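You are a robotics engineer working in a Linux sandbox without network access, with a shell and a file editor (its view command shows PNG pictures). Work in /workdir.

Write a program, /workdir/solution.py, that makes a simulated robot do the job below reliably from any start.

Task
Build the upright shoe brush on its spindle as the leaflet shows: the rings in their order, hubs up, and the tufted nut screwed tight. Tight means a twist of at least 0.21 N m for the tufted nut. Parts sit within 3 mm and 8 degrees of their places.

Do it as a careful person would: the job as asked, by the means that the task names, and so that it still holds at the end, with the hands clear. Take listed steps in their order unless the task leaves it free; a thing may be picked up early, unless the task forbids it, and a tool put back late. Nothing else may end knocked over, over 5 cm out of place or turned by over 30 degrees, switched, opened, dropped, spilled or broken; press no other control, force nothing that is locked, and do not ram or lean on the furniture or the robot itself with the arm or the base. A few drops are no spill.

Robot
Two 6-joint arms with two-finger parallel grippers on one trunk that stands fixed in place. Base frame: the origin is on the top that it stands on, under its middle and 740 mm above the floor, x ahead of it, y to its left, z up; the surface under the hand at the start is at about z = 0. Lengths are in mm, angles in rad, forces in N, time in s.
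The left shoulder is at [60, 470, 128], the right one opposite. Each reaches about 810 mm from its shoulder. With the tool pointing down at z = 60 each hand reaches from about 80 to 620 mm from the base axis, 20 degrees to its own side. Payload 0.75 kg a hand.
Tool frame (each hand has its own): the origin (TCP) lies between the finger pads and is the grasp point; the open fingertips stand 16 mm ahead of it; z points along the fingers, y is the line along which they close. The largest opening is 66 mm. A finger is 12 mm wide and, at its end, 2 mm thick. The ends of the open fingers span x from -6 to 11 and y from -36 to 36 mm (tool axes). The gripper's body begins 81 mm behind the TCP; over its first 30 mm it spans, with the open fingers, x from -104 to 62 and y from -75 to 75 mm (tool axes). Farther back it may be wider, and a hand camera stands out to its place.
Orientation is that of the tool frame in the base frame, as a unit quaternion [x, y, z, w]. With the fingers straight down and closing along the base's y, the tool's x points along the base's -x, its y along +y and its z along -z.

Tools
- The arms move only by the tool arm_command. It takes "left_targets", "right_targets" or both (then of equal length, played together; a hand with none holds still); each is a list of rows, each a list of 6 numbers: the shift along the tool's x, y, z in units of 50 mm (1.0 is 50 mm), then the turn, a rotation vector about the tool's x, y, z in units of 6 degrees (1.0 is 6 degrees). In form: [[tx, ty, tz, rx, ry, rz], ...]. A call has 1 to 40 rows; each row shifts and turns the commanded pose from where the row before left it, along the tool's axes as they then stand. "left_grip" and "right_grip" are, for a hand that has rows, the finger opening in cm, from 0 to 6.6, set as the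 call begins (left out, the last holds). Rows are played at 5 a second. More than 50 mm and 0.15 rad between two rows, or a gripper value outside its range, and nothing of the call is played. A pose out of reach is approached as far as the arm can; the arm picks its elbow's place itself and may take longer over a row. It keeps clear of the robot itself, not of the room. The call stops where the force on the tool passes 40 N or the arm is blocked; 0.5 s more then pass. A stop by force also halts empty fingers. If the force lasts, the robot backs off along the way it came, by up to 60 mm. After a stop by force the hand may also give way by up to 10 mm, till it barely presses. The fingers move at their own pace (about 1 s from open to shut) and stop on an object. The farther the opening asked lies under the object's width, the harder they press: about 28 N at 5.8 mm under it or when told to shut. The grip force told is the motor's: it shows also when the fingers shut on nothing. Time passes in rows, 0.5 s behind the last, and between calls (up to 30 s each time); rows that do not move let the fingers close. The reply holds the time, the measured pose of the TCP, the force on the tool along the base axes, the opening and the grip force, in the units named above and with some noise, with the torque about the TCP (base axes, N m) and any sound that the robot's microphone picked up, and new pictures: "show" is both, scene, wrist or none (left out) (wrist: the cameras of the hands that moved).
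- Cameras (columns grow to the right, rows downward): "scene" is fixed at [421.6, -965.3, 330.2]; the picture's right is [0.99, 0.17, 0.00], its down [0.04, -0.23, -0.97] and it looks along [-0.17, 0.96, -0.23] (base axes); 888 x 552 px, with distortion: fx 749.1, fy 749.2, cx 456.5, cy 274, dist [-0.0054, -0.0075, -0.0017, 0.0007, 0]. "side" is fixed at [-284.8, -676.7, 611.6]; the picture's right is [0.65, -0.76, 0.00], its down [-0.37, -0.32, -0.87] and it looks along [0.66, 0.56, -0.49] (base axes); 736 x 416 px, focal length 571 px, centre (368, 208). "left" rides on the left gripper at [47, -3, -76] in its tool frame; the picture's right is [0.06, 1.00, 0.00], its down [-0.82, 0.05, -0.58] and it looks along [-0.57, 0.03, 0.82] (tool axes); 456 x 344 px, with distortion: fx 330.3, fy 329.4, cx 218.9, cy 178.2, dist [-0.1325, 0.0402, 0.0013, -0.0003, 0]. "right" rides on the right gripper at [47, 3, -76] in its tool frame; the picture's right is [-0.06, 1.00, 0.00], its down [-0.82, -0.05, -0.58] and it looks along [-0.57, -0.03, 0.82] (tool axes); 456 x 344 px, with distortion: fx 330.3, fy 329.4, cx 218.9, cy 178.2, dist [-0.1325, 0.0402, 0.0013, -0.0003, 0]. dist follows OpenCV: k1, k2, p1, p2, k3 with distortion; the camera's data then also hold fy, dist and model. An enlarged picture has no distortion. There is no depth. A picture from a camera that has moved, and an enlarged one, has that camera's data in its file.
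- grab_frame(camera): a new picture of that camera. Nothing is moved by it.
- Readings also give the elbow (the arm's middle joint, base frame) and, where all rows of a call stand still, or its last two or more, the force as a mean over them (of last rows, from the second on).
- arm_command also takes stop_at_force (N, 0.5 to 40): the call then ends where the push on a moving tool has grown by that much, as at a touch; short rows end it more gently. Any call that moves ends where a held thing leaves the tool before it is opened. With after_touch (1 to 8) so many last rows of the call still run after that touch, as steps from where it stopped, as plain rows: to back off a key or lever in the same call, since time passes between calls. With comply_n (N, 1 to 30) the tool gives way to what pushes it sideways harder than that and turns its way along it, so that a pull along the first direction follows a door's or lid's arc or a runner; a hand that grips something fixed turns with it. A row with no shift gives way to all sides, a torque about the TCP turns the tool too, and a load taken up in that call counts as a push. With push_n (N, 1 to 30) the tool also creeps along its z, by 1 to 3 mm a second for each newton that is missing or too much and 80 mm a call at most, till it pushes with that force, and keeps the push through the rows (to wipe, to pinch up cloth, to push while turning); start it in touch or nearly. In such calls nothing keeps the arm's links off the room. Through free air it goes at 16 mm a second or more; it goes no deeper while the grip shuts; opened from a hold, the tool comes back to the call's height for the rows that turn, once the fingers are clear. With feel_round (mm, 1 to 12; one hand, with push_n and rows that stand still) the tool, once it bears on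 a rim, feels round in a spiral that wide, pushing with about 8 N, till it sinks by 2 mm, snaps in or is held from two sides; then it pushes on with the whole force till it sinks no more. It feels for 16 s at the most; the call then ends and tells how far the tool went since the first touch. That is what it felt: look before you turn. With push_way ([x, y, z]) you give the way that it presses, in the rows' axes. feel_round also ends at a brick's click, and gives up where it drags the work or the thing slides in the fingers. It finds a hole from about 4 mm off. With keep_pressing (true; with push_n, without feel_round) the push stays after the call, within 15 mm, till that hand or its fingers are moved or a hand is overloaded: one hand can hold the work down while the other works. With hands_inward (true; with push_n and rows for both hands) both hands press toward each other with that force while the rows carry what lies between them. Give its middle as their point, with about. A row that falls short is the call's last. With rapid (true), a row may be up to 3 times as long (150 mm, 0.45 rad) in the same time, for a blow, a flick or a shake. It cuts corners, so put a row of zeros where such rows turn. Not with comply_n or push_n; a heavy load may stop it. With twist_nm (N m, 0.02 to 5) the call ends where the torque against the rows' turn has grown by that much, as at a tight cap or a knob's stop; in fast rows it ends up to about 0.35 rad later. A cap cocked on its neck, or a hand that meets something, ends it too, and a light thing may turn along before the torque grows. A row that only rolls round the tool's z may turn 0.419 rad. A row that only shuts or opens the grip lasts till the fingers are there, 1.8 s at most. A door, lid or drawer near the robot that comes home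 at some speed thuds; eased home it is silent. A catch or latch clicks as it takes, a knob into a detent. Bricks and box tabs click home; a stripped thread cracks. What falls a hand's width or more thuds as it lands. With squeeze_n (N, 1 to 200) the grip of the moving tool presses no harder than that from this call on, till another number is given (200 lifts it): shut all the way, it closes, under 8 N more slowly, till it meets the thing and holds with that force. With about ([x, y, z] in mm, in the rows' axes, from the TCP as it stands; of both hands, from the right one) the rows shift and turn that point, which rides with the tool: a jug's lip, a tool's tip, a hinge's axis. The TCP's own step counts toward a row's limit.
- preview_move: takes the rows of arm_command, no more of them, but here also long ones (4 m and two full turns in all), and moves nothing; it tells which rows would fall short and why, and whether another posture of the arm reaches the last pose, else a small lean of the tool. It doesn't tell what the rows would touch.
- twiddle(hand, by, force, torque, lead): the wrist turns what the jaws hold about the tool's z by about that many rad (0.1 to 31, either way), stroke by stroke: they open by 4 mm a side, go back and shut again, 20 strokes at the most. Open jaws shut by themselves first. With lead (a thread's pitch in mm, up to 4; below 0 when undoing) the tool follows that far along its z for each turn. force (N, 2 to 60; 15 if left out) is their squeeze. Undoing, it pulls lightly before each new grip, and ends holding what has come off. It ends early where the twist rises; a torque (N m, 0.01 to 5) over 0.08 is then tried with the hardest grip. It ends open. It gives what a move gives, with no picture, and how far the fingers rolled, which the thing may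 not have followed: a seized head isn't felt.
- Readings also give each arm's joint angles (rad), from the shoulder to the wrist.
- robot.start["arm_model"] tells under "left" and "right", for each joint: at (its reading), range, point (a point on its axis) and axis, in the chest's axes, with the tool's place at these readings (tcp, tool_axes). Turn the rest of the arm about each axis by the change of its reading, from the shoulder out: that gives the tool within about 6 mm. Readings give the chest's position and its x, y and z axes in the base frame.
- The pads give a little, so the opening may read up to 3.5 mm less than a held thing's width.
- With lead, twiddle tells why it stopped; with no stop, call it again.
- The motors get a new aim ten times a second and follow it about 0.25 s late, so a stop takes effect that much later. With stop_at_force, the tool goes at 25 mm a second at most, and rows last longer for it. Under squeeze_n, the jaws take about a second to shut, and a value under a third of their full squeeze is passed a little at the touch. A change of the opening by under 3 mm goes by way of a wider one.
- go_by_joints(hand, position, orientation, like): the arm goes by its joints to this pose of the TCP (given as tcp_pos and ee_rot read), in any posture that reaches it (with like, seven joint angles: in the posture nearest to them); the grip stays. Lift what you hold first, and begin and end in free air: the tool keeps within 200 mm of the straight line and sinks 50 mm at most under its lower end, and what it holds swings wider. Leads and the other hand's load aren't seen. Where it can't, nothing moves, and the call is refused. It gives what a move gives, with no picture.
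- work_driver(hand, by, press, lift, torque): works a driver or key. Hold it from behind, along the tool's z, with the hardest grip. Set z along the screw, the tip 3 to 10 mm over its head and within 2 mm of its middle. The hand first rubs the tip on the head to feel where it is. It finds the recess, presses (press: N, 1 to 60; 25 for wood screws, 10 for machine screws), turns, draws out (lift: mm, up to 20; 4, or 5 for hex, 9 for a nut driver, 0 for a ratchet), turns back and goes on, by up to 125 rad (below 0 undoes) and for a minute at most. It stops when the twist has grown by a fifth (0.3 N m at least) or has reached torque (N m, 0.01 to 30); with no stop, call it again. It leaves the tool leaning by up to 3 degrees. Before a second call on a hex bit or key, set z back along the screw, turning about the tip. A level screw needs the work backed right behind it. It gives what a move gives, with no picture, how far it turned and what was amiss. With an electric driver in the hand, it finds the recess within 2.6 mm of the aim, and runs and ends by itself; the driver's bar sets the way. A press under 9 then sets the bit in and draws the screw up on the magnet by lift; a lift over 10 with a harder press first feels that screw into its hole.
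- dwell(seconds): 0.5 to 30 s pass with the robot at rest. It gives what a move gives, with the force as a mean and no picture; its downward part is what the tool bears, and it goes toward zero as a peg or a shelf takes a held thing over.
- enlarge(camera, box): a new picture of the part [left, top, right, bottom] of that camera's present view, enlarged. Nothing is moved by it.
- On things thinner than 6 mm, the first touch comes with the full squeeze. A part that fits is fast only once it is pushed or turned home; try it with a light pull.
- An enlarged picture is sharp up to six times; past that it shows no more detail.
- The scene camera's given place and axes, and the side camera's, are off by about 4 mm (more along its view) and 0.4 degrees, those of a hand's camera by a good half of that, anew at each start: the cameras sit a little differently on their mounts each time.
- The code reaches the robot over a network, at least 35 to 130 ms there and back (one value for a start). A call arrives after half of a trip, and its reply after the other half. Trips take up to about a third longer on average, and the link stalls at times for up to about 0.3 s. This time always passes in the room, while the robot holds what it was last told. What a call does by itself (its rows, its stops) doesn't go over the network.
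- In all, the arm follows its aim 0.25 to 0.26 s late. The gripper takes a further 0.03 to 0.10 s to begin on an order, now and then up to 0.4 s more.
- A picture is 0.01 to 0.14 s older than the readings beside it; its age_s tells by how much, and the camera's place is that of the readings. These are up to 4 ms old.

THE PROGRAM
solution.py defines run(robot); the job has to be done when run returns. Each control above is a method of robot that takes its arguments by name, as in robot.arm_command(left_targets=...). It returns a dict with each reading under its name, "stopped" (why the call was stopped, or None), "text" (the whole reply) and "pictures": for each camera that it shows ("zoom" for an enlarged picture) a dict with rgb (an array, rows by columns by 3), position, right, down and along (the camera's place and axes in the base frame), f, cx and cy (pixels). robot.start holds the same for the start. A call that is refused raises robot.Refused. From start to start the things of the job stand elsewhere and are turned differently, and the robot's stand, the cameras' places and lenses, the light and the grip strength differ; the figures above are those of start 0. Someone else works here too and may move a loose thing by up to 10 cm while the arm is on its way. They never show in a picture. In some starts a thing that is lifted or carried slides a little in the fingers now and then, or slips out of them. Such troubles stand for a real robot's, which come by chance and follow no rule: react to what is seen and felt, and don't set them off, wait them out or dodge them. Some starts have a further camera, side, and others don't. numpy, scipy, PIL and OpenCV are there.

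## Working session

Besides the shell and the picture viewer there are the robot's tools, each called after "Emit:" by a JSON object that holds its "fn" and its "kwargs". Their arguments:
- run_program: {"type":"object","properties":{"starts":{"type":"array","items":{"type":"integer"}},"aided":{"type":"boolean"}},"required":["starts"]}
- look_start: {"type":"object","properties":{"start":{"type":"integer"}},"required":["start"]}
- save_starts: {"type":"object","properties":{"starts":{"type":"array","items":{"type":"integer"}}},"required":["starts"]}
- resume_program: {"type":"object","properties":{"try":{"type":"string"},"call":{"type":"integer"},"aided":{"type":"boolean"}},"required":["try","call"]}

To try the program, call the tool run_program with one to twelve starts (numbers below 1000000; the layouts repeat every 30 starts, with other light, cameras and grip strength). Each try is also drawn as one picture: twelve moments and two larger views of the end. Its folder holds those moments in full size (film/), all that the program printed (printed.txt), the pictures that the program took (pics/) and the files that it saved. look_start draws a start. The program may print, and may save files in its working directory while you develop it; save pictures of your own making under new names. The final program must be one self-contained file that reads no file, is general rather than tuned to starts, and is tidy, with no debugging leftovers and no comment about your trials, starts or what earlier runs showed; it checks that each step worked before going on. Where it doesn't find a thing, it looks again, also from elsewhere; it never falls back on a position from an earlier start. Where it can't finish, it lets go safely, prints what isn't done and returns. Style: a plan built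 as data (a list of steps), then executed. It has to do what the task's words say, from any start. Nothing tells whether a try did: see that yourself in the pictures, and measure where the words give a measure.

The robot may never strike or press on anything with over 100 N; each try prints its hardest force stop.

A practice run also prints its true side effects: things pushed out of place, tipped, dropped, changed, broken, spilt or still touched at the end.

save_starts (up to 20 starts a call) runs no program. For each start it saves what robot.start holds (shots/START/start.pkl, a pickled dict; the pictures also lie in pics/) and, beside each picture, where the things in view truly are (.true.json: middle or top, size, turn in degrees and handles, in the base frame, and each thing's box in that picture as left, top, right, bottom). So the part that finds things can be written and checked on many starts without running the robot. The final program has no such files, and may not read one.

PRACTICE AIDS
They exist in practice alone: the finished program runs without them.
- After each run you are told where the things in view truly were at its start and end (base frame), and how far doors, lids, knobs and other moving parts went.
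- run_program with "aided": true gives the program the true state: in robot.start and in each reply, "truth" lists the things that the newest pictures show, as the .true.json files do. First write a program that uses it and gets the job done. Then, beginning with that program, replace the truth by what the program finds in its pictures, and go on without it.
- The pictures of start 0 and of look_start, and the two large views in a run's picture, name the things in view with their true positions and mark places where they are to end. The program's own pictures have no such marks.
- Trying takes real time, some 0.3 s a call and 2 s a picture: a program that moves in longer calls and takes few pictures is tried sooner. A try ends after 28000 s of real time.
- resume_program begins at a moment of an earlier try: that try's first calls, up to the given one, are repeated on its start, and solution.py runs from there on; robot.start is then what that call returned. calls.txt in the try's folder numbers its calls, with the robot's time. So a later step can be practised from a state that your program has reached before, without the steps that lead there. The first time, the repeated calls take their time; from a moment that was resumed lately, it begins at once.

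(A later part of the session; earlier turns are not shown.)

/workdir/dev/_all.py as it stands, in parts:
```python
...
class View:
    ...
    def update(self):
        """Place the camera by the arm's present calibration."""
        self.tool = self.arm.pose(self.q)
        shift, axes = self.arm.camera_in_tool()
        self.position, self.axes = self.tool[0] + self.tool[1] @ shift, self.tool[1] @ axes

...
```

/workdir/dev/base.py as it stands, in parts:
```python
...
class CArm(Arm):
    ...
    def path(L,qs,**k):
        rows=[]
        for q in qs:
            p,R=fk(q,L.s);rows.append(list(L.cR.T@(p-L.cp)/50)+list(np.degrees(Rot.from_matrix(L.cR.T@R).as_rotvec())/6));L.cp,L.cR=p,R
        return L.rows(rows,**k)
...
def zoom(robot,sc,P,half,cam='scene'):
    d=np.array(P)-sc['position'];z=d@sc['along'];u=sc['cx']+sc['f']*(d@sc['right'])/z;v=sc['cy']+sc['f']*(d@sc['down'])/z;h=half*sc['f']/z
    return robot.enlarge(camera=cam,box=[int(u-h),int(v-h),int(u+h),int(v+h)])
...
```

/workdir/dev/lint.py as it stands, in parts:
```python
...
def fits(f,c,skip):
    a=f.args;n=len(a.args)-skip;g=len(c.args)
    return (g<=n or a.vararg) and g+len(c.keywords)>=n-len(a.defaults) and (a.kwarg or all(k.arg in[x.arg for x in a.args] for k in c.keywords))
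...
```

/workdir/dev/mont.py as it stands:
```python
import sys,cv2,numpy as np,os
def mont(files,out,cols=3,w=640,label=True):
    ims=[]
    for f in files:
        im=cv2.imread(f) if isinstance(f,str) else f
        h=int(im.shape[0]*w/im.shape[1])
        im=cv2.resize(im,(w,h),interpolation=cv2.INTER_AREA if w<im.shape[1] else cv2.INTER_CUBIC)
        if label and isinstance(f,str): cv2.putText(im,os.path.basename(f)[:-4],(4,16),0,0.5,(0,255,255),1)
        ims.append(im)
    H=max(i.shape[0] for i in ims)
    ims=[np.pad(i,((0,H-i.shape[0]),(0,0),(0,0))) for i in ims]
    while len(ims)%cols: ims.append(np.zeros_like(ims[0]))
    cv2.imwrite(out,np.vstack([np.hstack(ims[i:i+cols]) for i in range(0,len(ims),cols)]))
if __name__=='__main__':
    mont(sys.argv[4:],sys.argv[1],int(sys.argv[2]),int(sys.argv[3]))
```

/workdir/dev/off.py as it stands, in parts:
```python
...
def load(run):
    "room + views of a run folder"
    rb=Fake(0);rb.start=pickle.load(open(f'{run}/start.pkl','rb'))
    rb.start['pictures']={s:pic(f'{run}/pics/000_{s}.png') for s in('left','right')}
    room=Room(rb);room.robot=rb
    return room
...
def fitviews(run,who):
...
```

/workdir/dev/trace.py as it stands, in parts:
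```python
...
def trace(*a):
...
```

Emit:
{"fn": "run_program", "kwargs": {"starts": [211,212,214,215,216,218,219,221,223,226,229,231]}}

```text
start 211: the program ran to its end; ended at 601 s after 439 calls; force stops 0; side effects: none; picture: runs/035_start211/film.png
truly, at the start (base frame, mm): brush spindle middle [264.0, 87.0, 100.0], turned -87.0 degrees; drive collar middle [120.0, -140.0, 7.0], turned -120.0 degrees; stiff brush ring middle [198.0, -181.0, 12.0], turned 8.0 degrees; fibre brush ring middle [92.0, -14.0, 12.0], turned 94.0 degrees; stiff brush ring middle [126.0, 98.0, 12.0], turned -60.0 degrees; soft brush ring middle [-80.0, -93.0, 12.0], turned 89.0 degrees; fibre brush ring middle [126.0, -267.0, 12.0], turned -165.0 degrees; soft brush ring middle [183.0, 359.0, 12.0], turned 36.0 degrees; clamp washer middle [84.0, 224.0, 6.0], turned -151.0 degrees; tufted nut middle [176.0, -354.0, 16.0], turned -75.0 degrees; leaflet middle [391.0, -249.0, 133.0], turned -100.0 degrees
truly, at the end (base frame, mm): brush spindle middle [247.0, 16.0, 100.0], turned -84.0 degrees; drive collar middle [248.0, 16.0, 33.0], turned 94.0 degrees; stiff brush ring middle [248.0, 17.0, 97.0], turned 95.0 degrees; fibre brush ring middle [247.0, 16.0, 143.0], turned 95.0 degrees; stiff brush ring middle [247.0, 16.0, 51.0], turned -25.0 degrees; soft brush ring middle [247.0, 16.0, 166.0], turned 94.0 degrees; fibre brush ring middle [248.0, 17.0, 74.0], turned -84.0 degrees; soft brush ring middle [247.0, 17.0, 120.0], turned -145.0 degrees; clamp washer middle [247.0, 16.0, 183.0], turned -26.0 degrees; tufted nut middle [247.0, 16.0, 204.0], turned -7.0 degrees; leaflet middle [391.0, -249.0, 133.0], turned -100.0 degrees
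make the spindle ready: the spindle's tip is not to be made out
make the spindle ready: the spindle is not where it was seen
the tufted nut took a twist of 0.34 N m after 6.1 turns

start 212: the program ran to its end; ended at 568 s after 453 calls; force stops 0; side effects: none; picture: runs/035_start212/film.png
truly, at the start (base frame, mm): brush spindle middle [241.0, -3.0, 100.0], turned -144.0 degrees; drive collar middle [217.0, -337.0, 7.0], turned -12.0 degrees; stiff brush ring middle [6.0, -128.0, 12.0], turned 34.0 degrees; fibre brush ring middle [403.0, 68.0, 12.0], turned -119.0 degrees; stiff brush ring middle [251.0, 174.0, 12.0], turned 101.0 degrees; soft brush ring middle [108.0, -112.0, 12.0], turned 14.0 degrees; fibre brush ring middle [296.0, -214.0, 12.0], turned -157.0 degrees; soft brush ring middle [150.0, 328.0, 12.0], turned -144.0 degrees; clamp washer middle [332.0, 248.0, 6.0], turned -155.0 degrees; tufted nut middle [413.0, 209.0, 16.0], turned -101.0 degrees; leaflet middle [492.0, -249.0, 133.0], turned -101.0 degrees
truly, at the end (base frame, mm): brush spindle middle [245.0, -11.0, 100.0], turned -153.0 degrees; drive collar middle [246.0, -11.0, 33.0], turned 146.0 degrees; stiff brush ring middle [246.0, -12.0, 97.0], turned -33.0 degrees; fibre brush ring middle [245.0, -11.0, 143.0], turned -154.0 degrees; stiff brush ring middle [246.0, -12.0, 51.0], turned -153.0 degrees; soft brush ring middle [245.0, -11.0, 120.0], turned -33.0 degrees; fibre brush ring middle [245.0, -12.0, 74.0], turned -34.0 degrees; soft brush ring middle [245.0, -12.0, 166.0], turned 27.0 degrees; clamp washer middle [245.0, -12.0, 183.0], turned 25.0 degrees; tufted nut middle [245.0, -11.0, 204.0], turned 93.0 degrees; leaflet middle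 [492.0, -249.0, 133.0], turned -101.0 degrees
the tufted nut took a twist of 0.39 N m after 6.1 turns

start 214: the program ran to its end; ended at 541 s after 437 calls; force stops 0; side effects: none; picture: runs/035_start214/film.png
truly, at the start (base frame, mm): brush spindle middle [310.0, 53.0, 100.0], turned -84.0 degrees; drive collar middle [217.0, -266.0, 7.0], turned -95.0 degrees; stiff brush ring middle [280.0, -76.0, 12.0], turned -112.0 degrees; fibre brush ring middle [276.0, 259.0, 12.0], turned 2.0 degrees; stiff brush ring middle [151.0, 296.0, 12.0], turned -175.0 degrees; soft brush ring middle [143.0, 41.0, 12.0], turned 30.0 degrees; fibre brush ring middle [307.0, -235.0, 12.0], turned 178.0 degrees; soft brush ring middle [447.0, 316.0, 12.0], turned -42.0 degrees; clamp washer middle [346.0, 221.0, 6.0], turned -58.0 degrees; tufted nut middle [416.0, 79.0, 16.0], turned -108.0 degrees; leaflet middle [539.0, -209.0, 133.0], turned -99.0 degrees
truly, at the end (base frame, mm): brush spindle middle [302.0, 55.0, 100.0], turned -92.0 degrees; drive collar middle [302.0, 55.0, 33.0], turned -32.0 degrees; stiff brush ring middle [302.0, 55.0, 51.0], turned -93.0 degrees; fibre brush ring middle [302.0, 55.0, 74.0], turned -154.0 degrees; stiff brush ring middle [302.0, 55.0, 97.0], turned 88.0 degrees; soft brush ring middle [302.0, 55.0, 166.0], turned 148.0 degrees; fibre brush ring middle [302.0, 55.0, 143.0], turned -152.0 degrees; soft brush ring middle [302.0, 54.0, 120.0], turned 145.0 degrees; clamp washer middle [302.0, 54.0, 183.0], turned 148.0 degrees; tufted nut middle [302.0, 55.0, 204.0], turned 1.0 degrees; leaflet middle [539.0, -209.0, 133.0], turned -99.0 degrees
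the tufted nut took a twist of 0.35 N m after 6.1 turns

start 215: the program ran to its end; ended at 547 s after 418 calls; force stops 0; side effects: none; picture: runs/035_start215/film.png
truly, at the start (base frame, mm): brush spindle middle [170.0, 100.0, 100.0], turned 22.0 degrees; drive collar middle [296.0, -160.0, 7.0], turned 122.0 degrees; stiff brush ring middle [221.0, -336.0, 12.0], turned -16.0 degrees; fibre brush ring middle [170.0, -26.0, 12.0], turned -78.0 degrees; stiff brush ring middle [283.0, 368.0, 12.0], turned 112.0 degrees; soft brush ring middle [97.0, -292.0, 12.0], turned 142.0 degrees; fibre brush ring middle [190.0, -147.0, 12.0], turned 70.0 degrees; soft brush ring middle [390.0, 174.0, 12.0], turned 108.0 degrees; clamp washer middle [428.0, 281.0, 6.0], turned -47.0 degrees; tufted nut middle [299.0, 54.0, 16.0], turned 12.0 degrees; leaflet middle [478.0, -235.0, 133.0], turned -97.0 degrees
truly, at the end (base frame, mm): brush spindle middle [169.0, 100.0, 100.0], turned 21.0 degrees; drive collar middle [170.0, 100.0, 33.0], turned -39.0 degrees; stiff brush ring middle [169.0, 100.0, 97.0], turned 140.0 degrees; fibre brush ring middle [169.0, 100.0, 143.0], turned -160.0 degrees; stiff brush ring middle [169.0, 100.0, 51.0], turned 21.0 degrees; soft brush ring middle [169.0, 100.0, 120.0], turned -96.0 degrees; fibre brush ring middle [169.0, 100.0, 74.0], turned -158.0 degrees; soft brush ring middle [169.0, 100.0, 166.0], turned 20.0 degrees; clamp washer middle [170.0, 100.0, 183.0], turned -160.0 degrees; tufted nut middle [169.0, 100.0, 204.0], turned -127.0 degrees; leaflet middle [478.0, -235.0, 133.0], turned -97.0 degrees
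the tufted nut took a twist of 0.35 N m after 6.1 turns

start 216: the program ran to its end; ended at 586 s after 483 calls; force stops 0; side effects: none; picture: runs/035_start216/film.png
truly, at the start (base frame, mm): brush spindle middle [364.0, 2.0, 100.0], turned -86.0 degrees; drive collar middle [260.0, -171.0, 7.0], turned -35.0 degrees; stiff brush ring middle [335.0, -114.0, 12.0], turned -178.0 degrees; fibre brush ring middle [357.0, 199.0, 12.0], turned 167.0 degrees; stiff brush ring middle [580.0, 193.0, 12.0], turned -127.0 degrees; soft brush ring middle [514.0, 34.0, 12.0], turned 105.0 degrees; fibre brush ring middle [334.0, -262.0, 12.0], turned 0.0 degrees; soft brush ring middle [404.0, 369.0, 12.0], turned -142.0 degrees; clamp washer middle [264.0, 127.0, 6.0], turned -55.0 degrees; tufted nut middle [232.0, -2.0, 16.0], turned 166.0 degrees; leaflet middle [581.0, -259.0, 133.0], turned -101.0 degrees
truly, at the end (base frame, mm): brush spindle middle [323.0, 59.0, 100.0], turned -100.0 degrees; drive collar middle [322.0, 60.0, 33.0], turned 80.0 degrees; stiff brush ring middle [323.0, 60.0, 97.0], turned -160.0 degrees; fibre brush ring middle [322.0, 59.0, 74.0], turned -100.0 degrees; stiff brush ring middle [322.0, 59.0, 51.0], turned -159.0 degrees; soft brush ring middle [323.0, 60.0, 166.0], turned 79.0 degrees; fibre brush ring middle [323.0, 60.0, 143.0], turned 19.0 degrees; soft brush ring middle [322.0, 60.0, 120.0], turned -100.0 degrees; clamp washer middle [323.0, 60.0, 183.0], turned -101.0 degrees; tufted nut middle [323.0, 59.0, 204.0], turned 138.0 degrees; leaflet middle [581.0, -259.0, 133.0], turned -101.0 degrees
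the tufted nut took a twist of 0.37 N m after 6.1 turns

start 218: the program ran to its end; ended at 680 s after 520 calls; force stops 0; side effects: none; picture: runs/035_start218/film.png
truly, at the start (base frame, mm): brush spindle middle [109.0, 278.0, 100.0], turned -147.0 degrees; drive collar middle [144.0, -207.0, 7.0], turned 149.0 degrees; stiff brush ring middle [253.0, -338.0, 12.0], turned -54.0 degrees; fibre brush ring middle [281.0, 45.0, 12.0], turned -16.0 degrees; stiff brush ring middle [298.0, 142.0, 12.0], turned 161.0 degrees; soft brush ring middle [103.0, -29.0, 12.0], turned -166.0 degrees; fibre brush ring middle [120.0, -316.0, 12.0], turned -162.0 degrees; soft brush ring middle [333.0, 265.0, 12.0], turned -65.0 degrees; clamp washer middle [218.0, -88.0, 6.0], turned 25.0 degrees; tufted nut middle [43.0, -223.0, 16.0], turned 151.0 degrees; leaflet middle [427.0, -275.0, 133.0], turned -95.0 degrees
truly, at the end (base frame, mm): brush spindle middle [117.0, 217.0, 100.0], turned -163.0 degrees; drive collar middle [117.0, 216.0, 33.0], turned -160.0 degrees; stiff brush ring middle [116.0, 216.0, 97.0], turned 17.0 degrees; fibre brush ring middle [117.0, 217.0, 74.0], turned -43.0 degrees; stiff brush ring middle [117.0, 217.0, 51.0], turned 138.0 degrees; soft brush ring middle [116.0, 217.0, 166.0], turned 137.0 degrees; fibre brush ring middle [116.0, 217.0, 143.0], turned 17.0 degrees; soft brush ring middle [116.0, 216.0, 120.0], turned -103.0 degrees; clamp washer middle [117.0, 216.0, 183.0], turned -43.0 degrees; tufted nut middle [117.0, 217.0, 204.0], turned -55.0 degrees; leaflet middle [427.0, -275.0, 133.0], turned -95.0 degrees
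put on the clamp washer: the clamp washer is not to be made out between the fingers
put on the clamp washer: the clamp washer slipped out of the fingers
the tufted nut took a twist of 0.36 N m after 6.1 turns

start 219: the program ran to its end; ended at 587 s after 456 calls; force stops 0; side effects: none; picture: runs/035_start219/film.png
truly, at the start (base frame, mm): brush spindle middle [259.0, -33.0, 100.0], turned 0.0 degrees; drive collar middle [89.0, -29.0, 7.0], turned -91.0 degrees; stiff brush ring middle [417.0, 86.0, 12.0], turned -77.0 degrees; fibre brush ring middle [275.0, 369.0, 12.0], turned -105.0 degrees; stiff brush ring middle [456.0, 197.0, 12.0], turned -131.0 degrees; soft brush ring middle [144.0, 79.0, 12.0], turned -111.0 degrees; fibre brush ring middle [214.0, -297.0, 12.0], turned 90.0 degrees; soft brush ring middle [110.0, 210.0, 12.0], turned 41.0 degrees; clamp washer middle [361.0, 183.0, 6.0], turned 111.0 degrees; tufted nut middle [85.0, -155.0, 16.0], turned -35.0 degrees; leaflet middle [475.0, -224.0, 133.0], turned -97.0 degrees
truly, at the end (base frame, mm): brush spindle middle [177.0, -75.0, 100.0], turned -7.0 degrees; drive collar middle [176.0, -75.0, 33.0], turned 173.0 degrees; stiff brush ring middle [177.0, -74.0, 51.0], turned -7.0 degrees; fibre brush ring middle [177.0, -74.0, 143.0], turned 52.0 degrees; stiff brush ring middle [177.0, -74.0, 97.0], turned 113.0 degrees; soft brush ring middle [177.0, -75.0, 120.0], turned 52.0 degrees; fibre brush ring middle [177.0, -74.0, 74.0], turned 173.0 degrees; soft brush ring middle [177.0, -75.0, 166.0], turned 168.0 degrees; clamp washer middle [177.0, -75.0, 183.0], turned -72.0 degrees; tufted nut middle [177.0, -75.0, 204.0], turned -54.0 degrees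; leaflet middle [475.0, -224.0, 133.0], turned -97.0 degrees
make the spindle ready: the spindle's tip is not to be made out
make the spindle ready: the spindle is not where it was seen
put on the drive collar: the right arm has no free way
the tufted nut took a twist of 0.36 N m after 6.1 turns

start 221: the program ran to its end; ended at 626 s after 492 calls; force stops 0; side effects: none; picture: runs/035_start221/film.png
truly, at the start (base frame, mm): brush spindle middle [368.0, 65.0, 100.0], turned -90.0 degrees; drive collar middle [222.0, 147.0, 7.0], turned -147.0 degrees; stiff brush ring middle [411.0, -220.0, 12.0], turned -126.0 degrees; fibre brush ring middle [343.0, 257.0, 12.0], turned 15.0 degrees; stiff brush ring middle [462.0, 422.0, 12.0], turned -62.0 degrees; soft brush ring middle [307.0, -255.0, 12.0], turned 135.0 degrees; fibre brush ring middle [248.0, -90.0, 12.0], turned 73.0 degrees; soft brush ring middle [427.0, 285.0, 12.0], turned -99.0 degrees; clamp washer middle [398.0, -87.0, 6.0], turned 96.0 degrees; tufted nut middle [233.0, 10.0, 16.0], turned -149.0 degrees; leaflet middle [598.0, -198.0, 133.0], turned -100.0 degrees
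truly, at the end (base frame, mm): brush spindle middle [361.0, 64.0, 100.0], turned -97.0 degrees; drive collar middle [360.0, 64.0, 33.0], turned 141.0 degrees; stiff brush ring middle [361.0, 64.0, 97.0], turned -158.0 degrees; fibre brush ring middle [361.0, 64.0, 143.0], turned -159.0 degrees; stiff brush ring middle [361.0, 65.0, 51.0], turned 142.0 degrees; soft brush ring middle [360.0, 64.0, 166.0], turned -159.0 degrees; fibre brush ring middle [361.0, 64.0, 74.0], turned 79.0 degrees; soft brush ring middle [361.0, 65.0, 120.0], turned 83.0 degrees; clamp washer middle [360.0, 64.0, 183.0], turned -98.0 degrees; tufted nut middle [361.0, 64.0, 204.0], turned 53.0 degrees; leaflet middle [598.0, -198.0, 133.0], turned -100.0 degrees
the tufted nut took a twist of 0.35 N m after 6.4 turns

start 223: the program ran to its end; ended at 532 s after 432 calls; force stops 0; side effects: none; picture: runs/035_start223/film.png
truly, at the start (base frame, mm): brush spindle middle [272.0, 55.0, 100.0], turned -97.0 degrees; drive collar middle [350.0, 194.0, 7.0], turned -169.0 degrees; stiff brush ring middle [169.0, -116.0, 12.0], turned -155.0 degrees; fibre brush ring middle [435.0, 112.0, 12.0], turned 142.0 degrees; stiff brush ring middle [454.0, 317.0, 12.0], turned 111.0 degrees; soft brush ring middle [252.0, -70.0, 12.0], turned -80.0 degrees; fibre brush ring middle [62.0, -137.0, 12.0], turned -136.0 degrees; soft brush ring middle [153.0, 90.0, 12.0], turned 99.0 degrees; clamp washer middle [136.0, 280.0, 6.0], turned -107.0 degrees; tufted nut middle [236.0, 170.0, 16.0], turned -54.0 degrees; leaflet middle [482.0, -188.0, 133.0], turned -99.0 degrees
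truly, at the end (base frame, mm): brush spindle middle [261.0, 59.0, 100.0], turned -110.0 degrees; drive collar middle [261.0, 60.0, 33.0], turned -109.0 degrees; stiff brush ring middle [261.0, 59.0, 51.0], turned 10.0 degrees; fibre brush ring middle [261.0, 60.0, 143.0], turned 127.0 degrees; stiff brush ring middle [261.0, 59.0, 97.0], turned -49.0 degrees; soft brush ring middle [261.0, 60.0, 120.0], turned -110.0 degrees; fibre brush ring middle [261.0, 59.0, 74.0], turned 130.0 degrees; soft brush ring middle [261.0, 59.0, 166.0], turned 8.0 degrees; clamp washer middle [261.0, 59.0, 183.0], turned 129.0 degrees; tufted nut middle [261.0, 59.0, 204.0], turned -139.0 degrees; leaflet middle [482.0, -188.0, 133.0], turned -99.0 degrees
the tufted nut took a twist of 0.36 N m after 6.1 turns

start 226: the program ran to its end; ended at 565 s after 464 calls; force stops 0; side effects: none; picture: runs/035_start226/film.png
truly, at the start (base frame, mm): brush spindle middle [284.0, 36.0, 100.0], turned -97.0 degrees; drive collar middle [187.0, 211.0, 7.0], turned -129.0 degrees; stiff brush ring middle [126.0, -8.0, 12.0], turned -174.0 degrees; fibre brush ring middle [165.0, 100.0, 12.0], turned -42.0 degrees; stiff brush ring middle [313.0, 180.0, 12.0], turned 6.0 degrees; soft brush ring middle [214.0, -102.0, 12.0], turned 143.0 degrees; fibre brush ring middle [143.0, -202.0, 12.0], turned 45.0 degrees; soft brush ring middle [416.0, 62.0, 12.0], turned -82.0 degrees; clamp washer middle [232.0, 340.0, 6.0], turned -122.0 degrees; tufted nut middle [86.0, 59.0, 16.0], turned 152.0 degrees; leaflet middle [498.0, -248.0, 133.0], turned -100.0 degrees
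truly, at the end (base frame, mm): brush spindle middle [273.0, 37.0, 100.0], turned -107.0 degrees; drive collar middle [273.0, 37.0, 33.0], turned -107.0 degrees; stiff brush ring middle [273.0, 37.0, 97.0], turned 132.0 degrees; fibre brush ring middle [273.0, 37.0, 74.0], turned 73.0 degrees; stiff brush ring middle [273.0, 37.0, 51.0], turned 72.0 degrees; soft brush ring middle [273.0, 37.0, 166.0], turned -48.0 degrees; fibre brush ring middle [273.0, 37.0, 143.0], turned -168.0 degrees; soft brush ring middle [273.0, 37.0, 120.0], turned -107.0 degrees; clamp washer middle [273.0, 37.0, 183.0], turned -48.0 degrees; tufted nut middle [273.0, 37.0, 204.0], turned 172.0 degrees; leaflet middle [498.0, -248.0, 133.0], turned -100.0 degrees
put on the soft ring: the fingers shut to 0.0 mm on the soft ring
the tufted nut took a twist of 0.34 N m after 6.1 turns

start 229: the program ran to its end; ended at 579 s after 460 calls; force stops 0; side effects: none; picture: runs/035_start229/film.png
truly, at the start (base frame, mm): brush spindle middle [390.0, 9.0, 100.0], turned -164.0 degrees; drive collar middle [274.0, 62.0, 7.0], turned -84.0 degrees; stiff brush ring middle [179.0, -374.0, 12.0], turned -33.0 degrees; fibre brush ring middle [428.0, 236.0, 12.0], turned 77.0 degrees; stiff brush ring middle [284.0, 188.0, 12.0], turned -70.0 degrees; soft brush ring middle [180.0, -42.0, 12.0], turned -58.0 degrees; fibre brush ring middle [107.0, -212.0, 12.0], turned -95.0 degrees; soft brush ring middle [105.0, 248.0, 12.0], turned 136.0 degrees; clamp washer middle [90.0, 3.0, 6.0], turned 142.0 degrees; tufted nut middle [212.0, 68.0, 16.0], turned -151.0 degrees; leaflet middle [472.0, -306.0, 133.0], turned -95.0 degrees
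truly, at the end (base frame, mm): brush spindle middle [354.0, 66.0, 100.0], turned -167.0 degrees; drive collar middle [354.0, 66.0, 33.0], turned -107.0 degrees; stiff brush ring middle [354.0, 66.0, 97.0], turned -47.0 degrees; fibre brush ring middle [354.0, 66.0, 74.0], turned -54.0 degrees; stiff brush ring middle [354.0, 66.0, 51.0], turned -165.0 degrees; soft brush ring middle [354.0, 66.0, 120.0], turned -108.0 degrees; fibre brush ring middle [354.0, 65.0, 143.0], turned -47.0 degrees; soft brush ring middle [354.0, 66.0, 166.0], turned 12.0 degrees; clamp washer middle [354.0, 66.0, 183.0], turned -107.0 degrees; tufted nut middle [354.0, 66.0, 204.0], turned -134.0 degrees; leaflet middle [472.0, -306.0, 133.0], turned -95.0 degrees
the tufted nut took a twist of 0.36 N m after 6.1 turns

start 231: the program ran to its end; ended at 653 s after 509 calls; force stops 0; side effects: none; picture: runs/035_start231/film.png
truly, at the start (base frame, mm): brush spindle middle [288.0, -77.0, 100.0], turned 93.0 degrees; drive collar middle [130.0, -102.0, 7.0], turned 143.0 degrees; stiff brush ring middle [341.0, -336.0, 12.0], turned -88.0 degrees; fibre brush ring middle [363.0, 75.0, 12.0], turned -109.0 degrees; stiff brush ring middle [152.0, 230.0, 12.0], turned -15.0 degrees; soft brush ring middle [447.0, -7.0, 12.0], turned -94.0 degrees; fibre brush ring middle [261.0, -277.0, 12.0], turned -21.0 degrees; soft brush ring middle [307.0, 162.0, 12.0], turned -14.0 degrees; clamp washer middle [259.0, -176.0, 6.0], turned -24.0 degrees; tufted nut middle [54.0, -206.0, 16.0], turned 45.0 degrees; leaflet middle [531.0, -303.0, 133.0], turned -99.0 degrees
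truly, at the end (base frame, mm): brush spindle middle [291.0, -86.0, 100.0], turned 84.0 degrees; drive collar middle [291.0, -85.0, 33.0], turned 24.0 degrees; stiff brush ring middle [291.0, -86.0, 51.0], turned 24.0 degrees; fibre brush ring middle [291.0, -85.0, 74.0], turned -156.0 degrees; stiff brush ring middle [291.0, -86.0, 97.0], turned -36.0 degrees; soft brush ring middle [291.0, -86.0, 166.0], turned -38.0 degrees; fibre brush ring middle [291.0, -86.0, 143.0], turned -100.0 degrees; soft brush ring middle [291.0, -86.0, 120.0], turned -37.0 degrees; clamp washer middle [291.0, -86.0, 183.0], turned -36.0 degrees; tufted nut middle [291.0, -86.0, 204.0], turned -124.0 degrees; leaflet middle [531.0, -303.0, 133.0], turned -99.0 degrees
put on the drive collar: the drive collar slipped out of the fingers
the tufted nut took a twist of 0.39 N m after 6.1 turns
```

```bash
cd /workdir; ls runs/035_start229 runs/035_start229/film; cat runs/035_start229/printed.txt | head -5; python - <<'E'
import glob,re,ast,collections
C=collections.Counter()
for f in glob.glob('/workdir/runs/0[23]*/trace.txt'):
    l=open(f).read().strip().split('\n')[-1]
    if 'END' not in l or '[(' not in l: continue
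    T=ast.literal_eval(l[l.index('[('):])
    for t in T[1:9]:
        if t[0][2]>30 and abs(t[0][0]-T[0][0][0])<3: C[abs((t[1]-T[0][1]+30)%60-30)]+=1
print(sorted(C.items()))
E
```

```text
runs/035_start229:
calls.txt
film
film.png
pics
printed.txt
solution.py

runs/035_start229/film:
00_0s.png
01_28s.png
02_60s.png
03_88s.png
04_110s.png
05_142s.png
06_189s.png
07_239s.png
08_300s.png
09_377s.png
10_495s.png
11_579s.png
the tufted nut took a twist of 0.36 N m after 6.1 turns
[(0, 214), (1, 151), (2, 56), (3, 22), (4, 5), (5, 10), (7, 4), (8, 1)]
```

View /workdir/runs/035_start218/film.png

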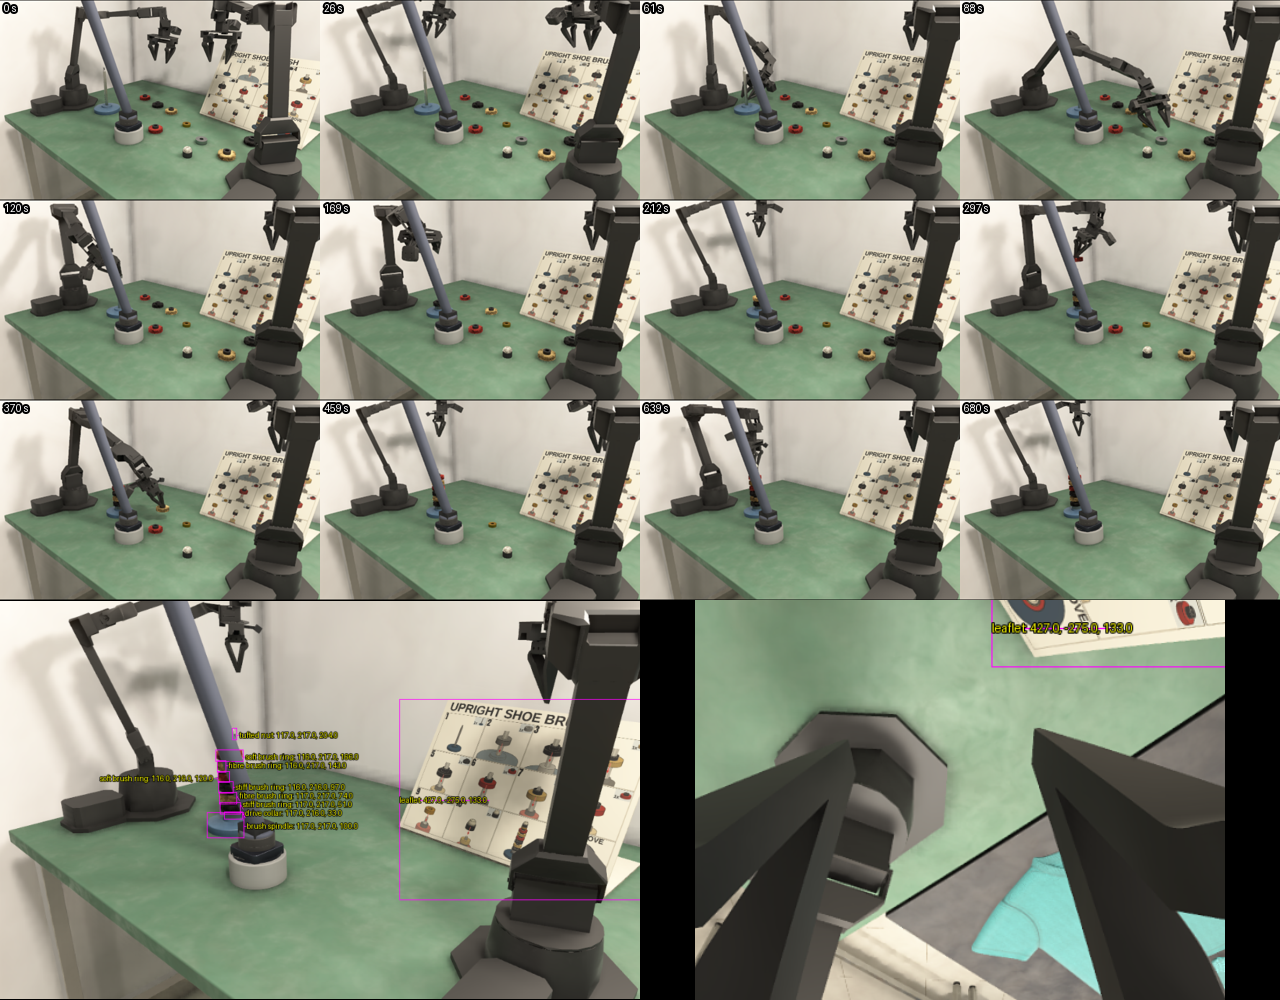

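```bash
cd /workdir && python - <<'E'
import glob,re,ast,collections,numpy as np
for f in sorted(glob.glob('/workdir/runs/0[23]*/trace.txt')):
    L=open(f).read().strip().split('\n');l=L[-1]
    if 'END' not in l or '[(' not in l: continue
    T=ast.literal_eval(l[l.index('[('):])
    for i,t in enumerate(T[1:9],1):
        d=(t[1]-T[0][1]+30)%60-30
        if t[0][2]>30 and abs(t[0][0]-T[0][0][0])<3 and abs(d)>=5:
            import pickle
            st=pickle.load(open(f.replace('trace.txt','start.pkl'),'rb'))['truth'];cur={0:(0,int(st[0]['yaw']),0)};seq=[];pre=[]
            for x in L:
                if ' truth ' in x:
                    ch={int(a):ast.literal_eval(b) for a,b in re.findall(r'(\d):(\(\S+\))',x)};cur.update(ch)
                    if i in cur and (i in ch or 0 in ch):
                        dd=(cur[i][1]-cur[0][1]+30)%60-30
                        (seq if abs(cur[i][0][2]-t[0][2])<=1 and len(pre)>8 else pre).append((cur[i][0][2],dd))
            print(f[14:-10],i,t[0][2],d,'before',pre[-5:],'after',[b for a,b in seq][:30],'mean %.2f'%np.mean([b for a,b in seq][1:] or [0]))
E
```

```text
023_start13 2 97 -5 before [(172, 0), (156, 0), (140, 0), (125, -1), (110, 0)] after [-5, -4, -5, -5, -5, -4, -5, -5, -5, -5, -5, -5, -5, -5, -5, -5, -4, -5] mean -4.82
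023_start4 7 166 -5 before [(218, -5), (201, -5), (185, -5), (178, -6), (169, -5)] after [-5, -1, -2, 1, -1, 0, -1, -1, 0, 1, 0, 0, -1, 0, -3, -2, -3, -2, -4, -4, -6, -5, -4, -5, -6, -5] mean -2.16
024_start1 6 74 -5 before [(172, 4), (157, 3), (142, 3), (126, 3), (111, 4)] after [-5, -5] mean -5.00
026_start14 8 183 -7 before [(216, 2), (211, 1), (216, 1), (212, 1), (194, 1)] after [1, 1, 1, 1, -8, -7, 12, 7, -3, -11, -13, -15, -7] mean -3.50
026_start15 5 166 -5 before [(217, -2), (218, -2), (201, -2), (184, -2), (169, -2)] after [-2, -2, -2, -2, -2, -2, -2, -2, -2, -2, -1, -2, -3, -2, -2, -2, -2, 0, -2, -3, -4, -5, -6, -6, -6, -6, -5] mean -2.88
026_start15 8 183 -7 before [(208, 2), (211, 2), (213, 2), (212, 2), (196, 2)] after [2, 1, 2, -9, -11, -11, -10, -5, -8, -9, -4, -3, -3, -3, 1, 0, -2, -7, -8, -7, -8, -7, -8, -7, -8, -7, -8, -8, -8, 1] mean -6.62
026_start16 8 183 -7 before [(211, 1), (211, 0), (212, 1), (213, 0), (197, 0)] after [0, 0, 0, 0, 0, 0, 0, -1, -4, -7, -8, -8, -9, -8, -8, -8, -9, -9, -9, -9, -9, -9, -9, -9, -9, -9, -9, -9, -10, -8] mean -6.80
026_start18 8 183 -7 before [(185, -8), (185, -8), (185, -8), (185, -9), (185, -9)] after [0, 0, 0, 11, -14, -7, -3, -10, -12, -13, -12, -11, -10, -4, -6, -6, -8, -9, -10, -9, -10, -9, -10, -10, -10, -9, -8, -7, -8, -7] mean -6.78
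026_start19 8 183 -8 before [(217, 0), (213, -1), (217, 0), (213, -1), (194, -1)] after [-1, -1, -1, -8, -4, -12, -13, -15, -8] mean -7.75
029_start29 2 97 5 before [(171, 0), (154, 0), (138, 0), (123, 0), (108, 0)] after [6, 6, 5] mean 5.50
029_start32 6 74 -5 before [(167, 3), (153, 3), (138, 3), (123, 3), (108, 3)] after [-5, -5, -5, -5, -5, -5, -5, -5, -5, -5, -5, -5, -5, -5] mean -5.00
030_start21 4 97 -5 before [(123, 0), (109, 0), (103, -3), (103, -4), (99, -3)] after [0, -3, -3, -4, -5] mean -3.75
031_start4 6 74 -5 before [(169, -4), (156, -4), (139, -4), (125, -4), (109, -4)] after [-4, -4, -5, -5, -5, -4, -5, -5, -5, -5, -5, -4, -5, -5, -5, -5, -5, -5, -5] mean -4.83
033_start113 5 166 -5 before [(217, -4), (220, -4), (203, -4), (184, -4), (170, -4)] after [-4, -4, -4, -4, -5, -5, -4, -4, -4, -5] mean -4.33
033_start97 5 166 -5 before [(223, -2), (220, -2), (201, -2), (183, -2), (168, -4)] after [-4, -4, -5, -5, -5, -5, -4, -4, -5, -4, -4, -4, -4, -4, -5] mean -4.43
```

```bash
cd /workdir && python - <<'E'
import glob,json,cv2,numpy as np,os
tiles=[];ends=[]
for r in sorted(glob.glob('runs/035_*')):
    Z=sorted(glob.glob(r+'/pics/*zoom.json'),key=lambda f:int(os.path.basename(f).split('_')[0]))
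    # the last slanted view of the stack from aside
    c=[f for f in Z if (j:=json.load(open(f)))['position'][2]>345 and 600<j['f']<660 and j['along'][2]<-.95]
    im=cv2.imread(c[-1][:-4]+'png');im=cv2.resize(im[:,78:378],(300,344));cv2.putText(im,r[-3:],(4,16),0,.6,(0,255,255),1);tiles.append(im)
    f=cv2.imread(r+'/film.png')[600:,:640];ends.append(cv2.resize(cv2.imread(sorted(glob.glob(r+'/film/*'))[-1]),(480,300),interpolation=cv2.INTER_AREA))
cv2.imwrite('view/a.png',np.vstack([np.hstack(tiles[:6]),np.hstack(tiles[6:])]))
cv2.imwrite('view/b.png',np.vstack([np.hstack(ends[i:i+4]) for i in(0,4,8)]))
E
```

```text
(no output)
```

View /workdir/view/a.png

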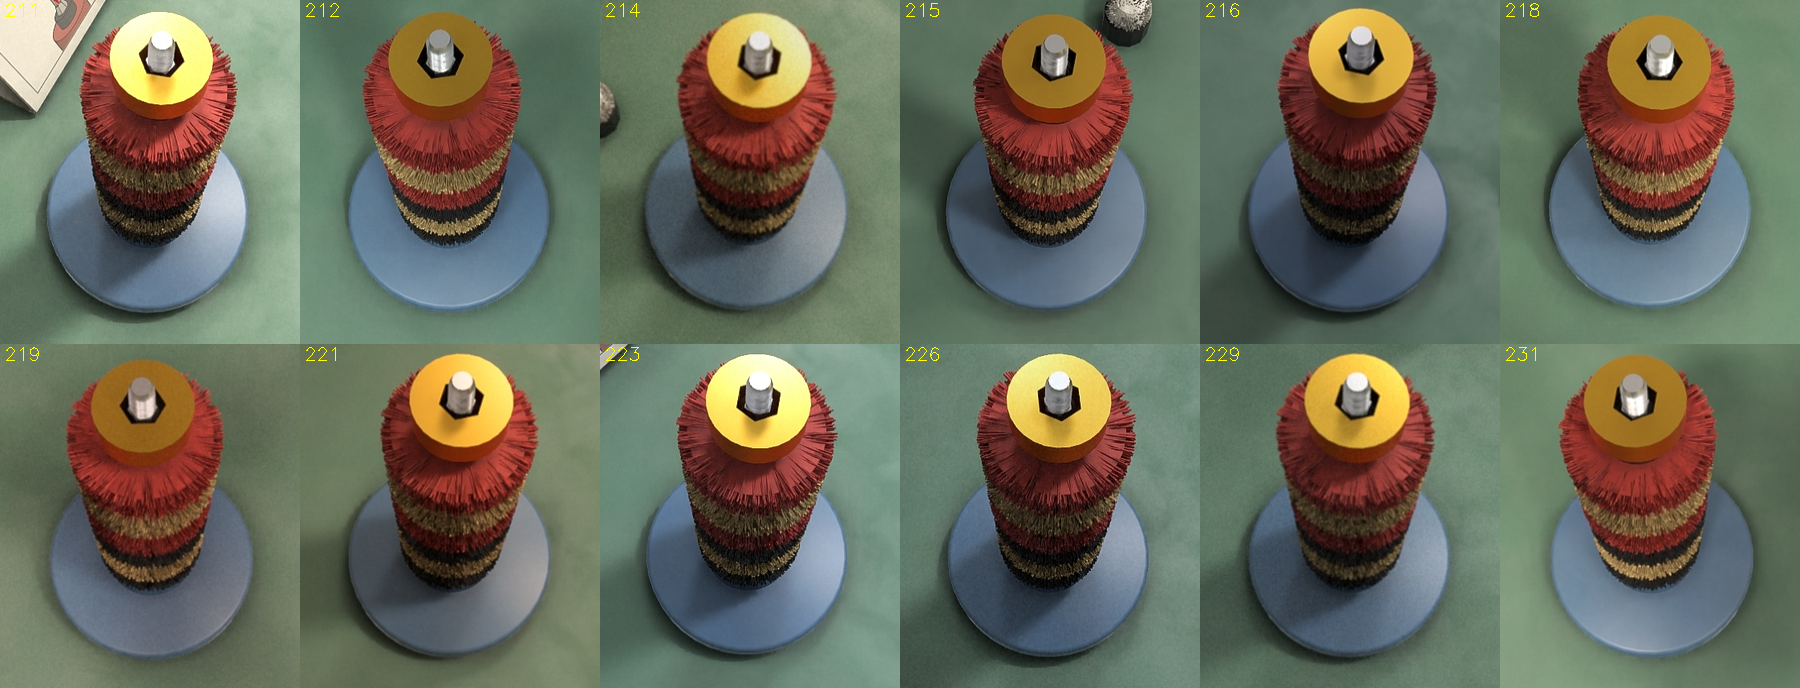

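View /workdir/view/b.png

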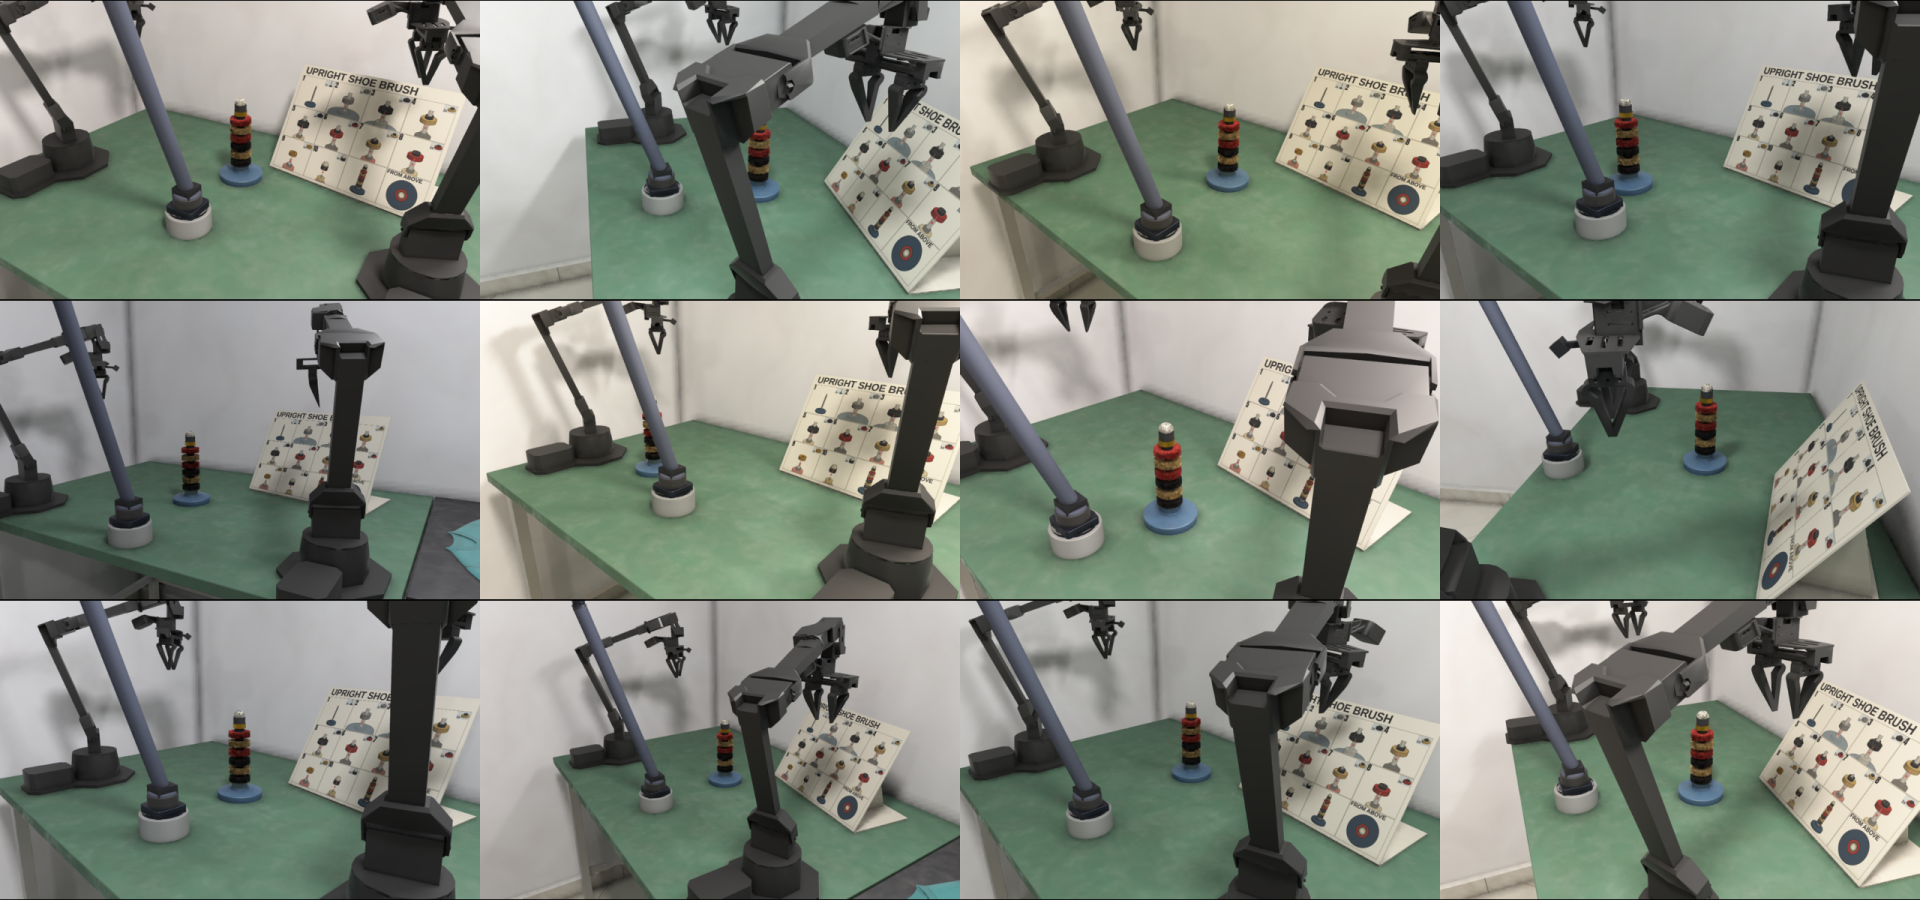

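```bash
cd /workdir/dev && cat > _t.py <<'E'
from off import *
tiles={1:[],8:[]};up={1:[],8:[]}
for run in sorted(glob.glob('/workdir/runs/03[0-4]_*'))+sorted(glob.glob('/workdir/runs/02[89]_*')):
    if not os.path.exists(run+'/fits.pkl'):continue
    F=pickle.load(open(run+'/fits.pkl','rb'))
    for i,name in((1,'drive collar'),(8,'clamp washer')):
        c=[r for r in F if r['who']=='look_at_load' and r['kind']==name]
        fl=[r['call'] for r in c if r['truth'] and r['truth'][i][2]>170]
        if fl and len(tiles[i])<2:
            print(run,name,fl)
            for r,v in fitviews(run,['look_at_load']):
                if r['call']==fl[0]:tiles[i].append(v.rgb[:,:,::-1])
                if r['call']==c[0]['call']:up[i].append(v.rgb[:,:,::-1])
rows=[]
for i in(1,8):
    t=[x for p in zip(up[i],tiles[i]) for x in p];t+=[np.zeros((344,456,3),np.uint8)]*(4-len(t));rows.append(np.hstack([cv2.resize(x,(456,344)) for x in t]))
cv2.imwrite('/workdir/view/a.png',np.vstack(rows))
E
python _t.py
```

```text
/workdir/runs/030_start1 drive collar [128, 133, 138]
/workdir/runs/033_start97 drive collar [143, 148, 155]
```

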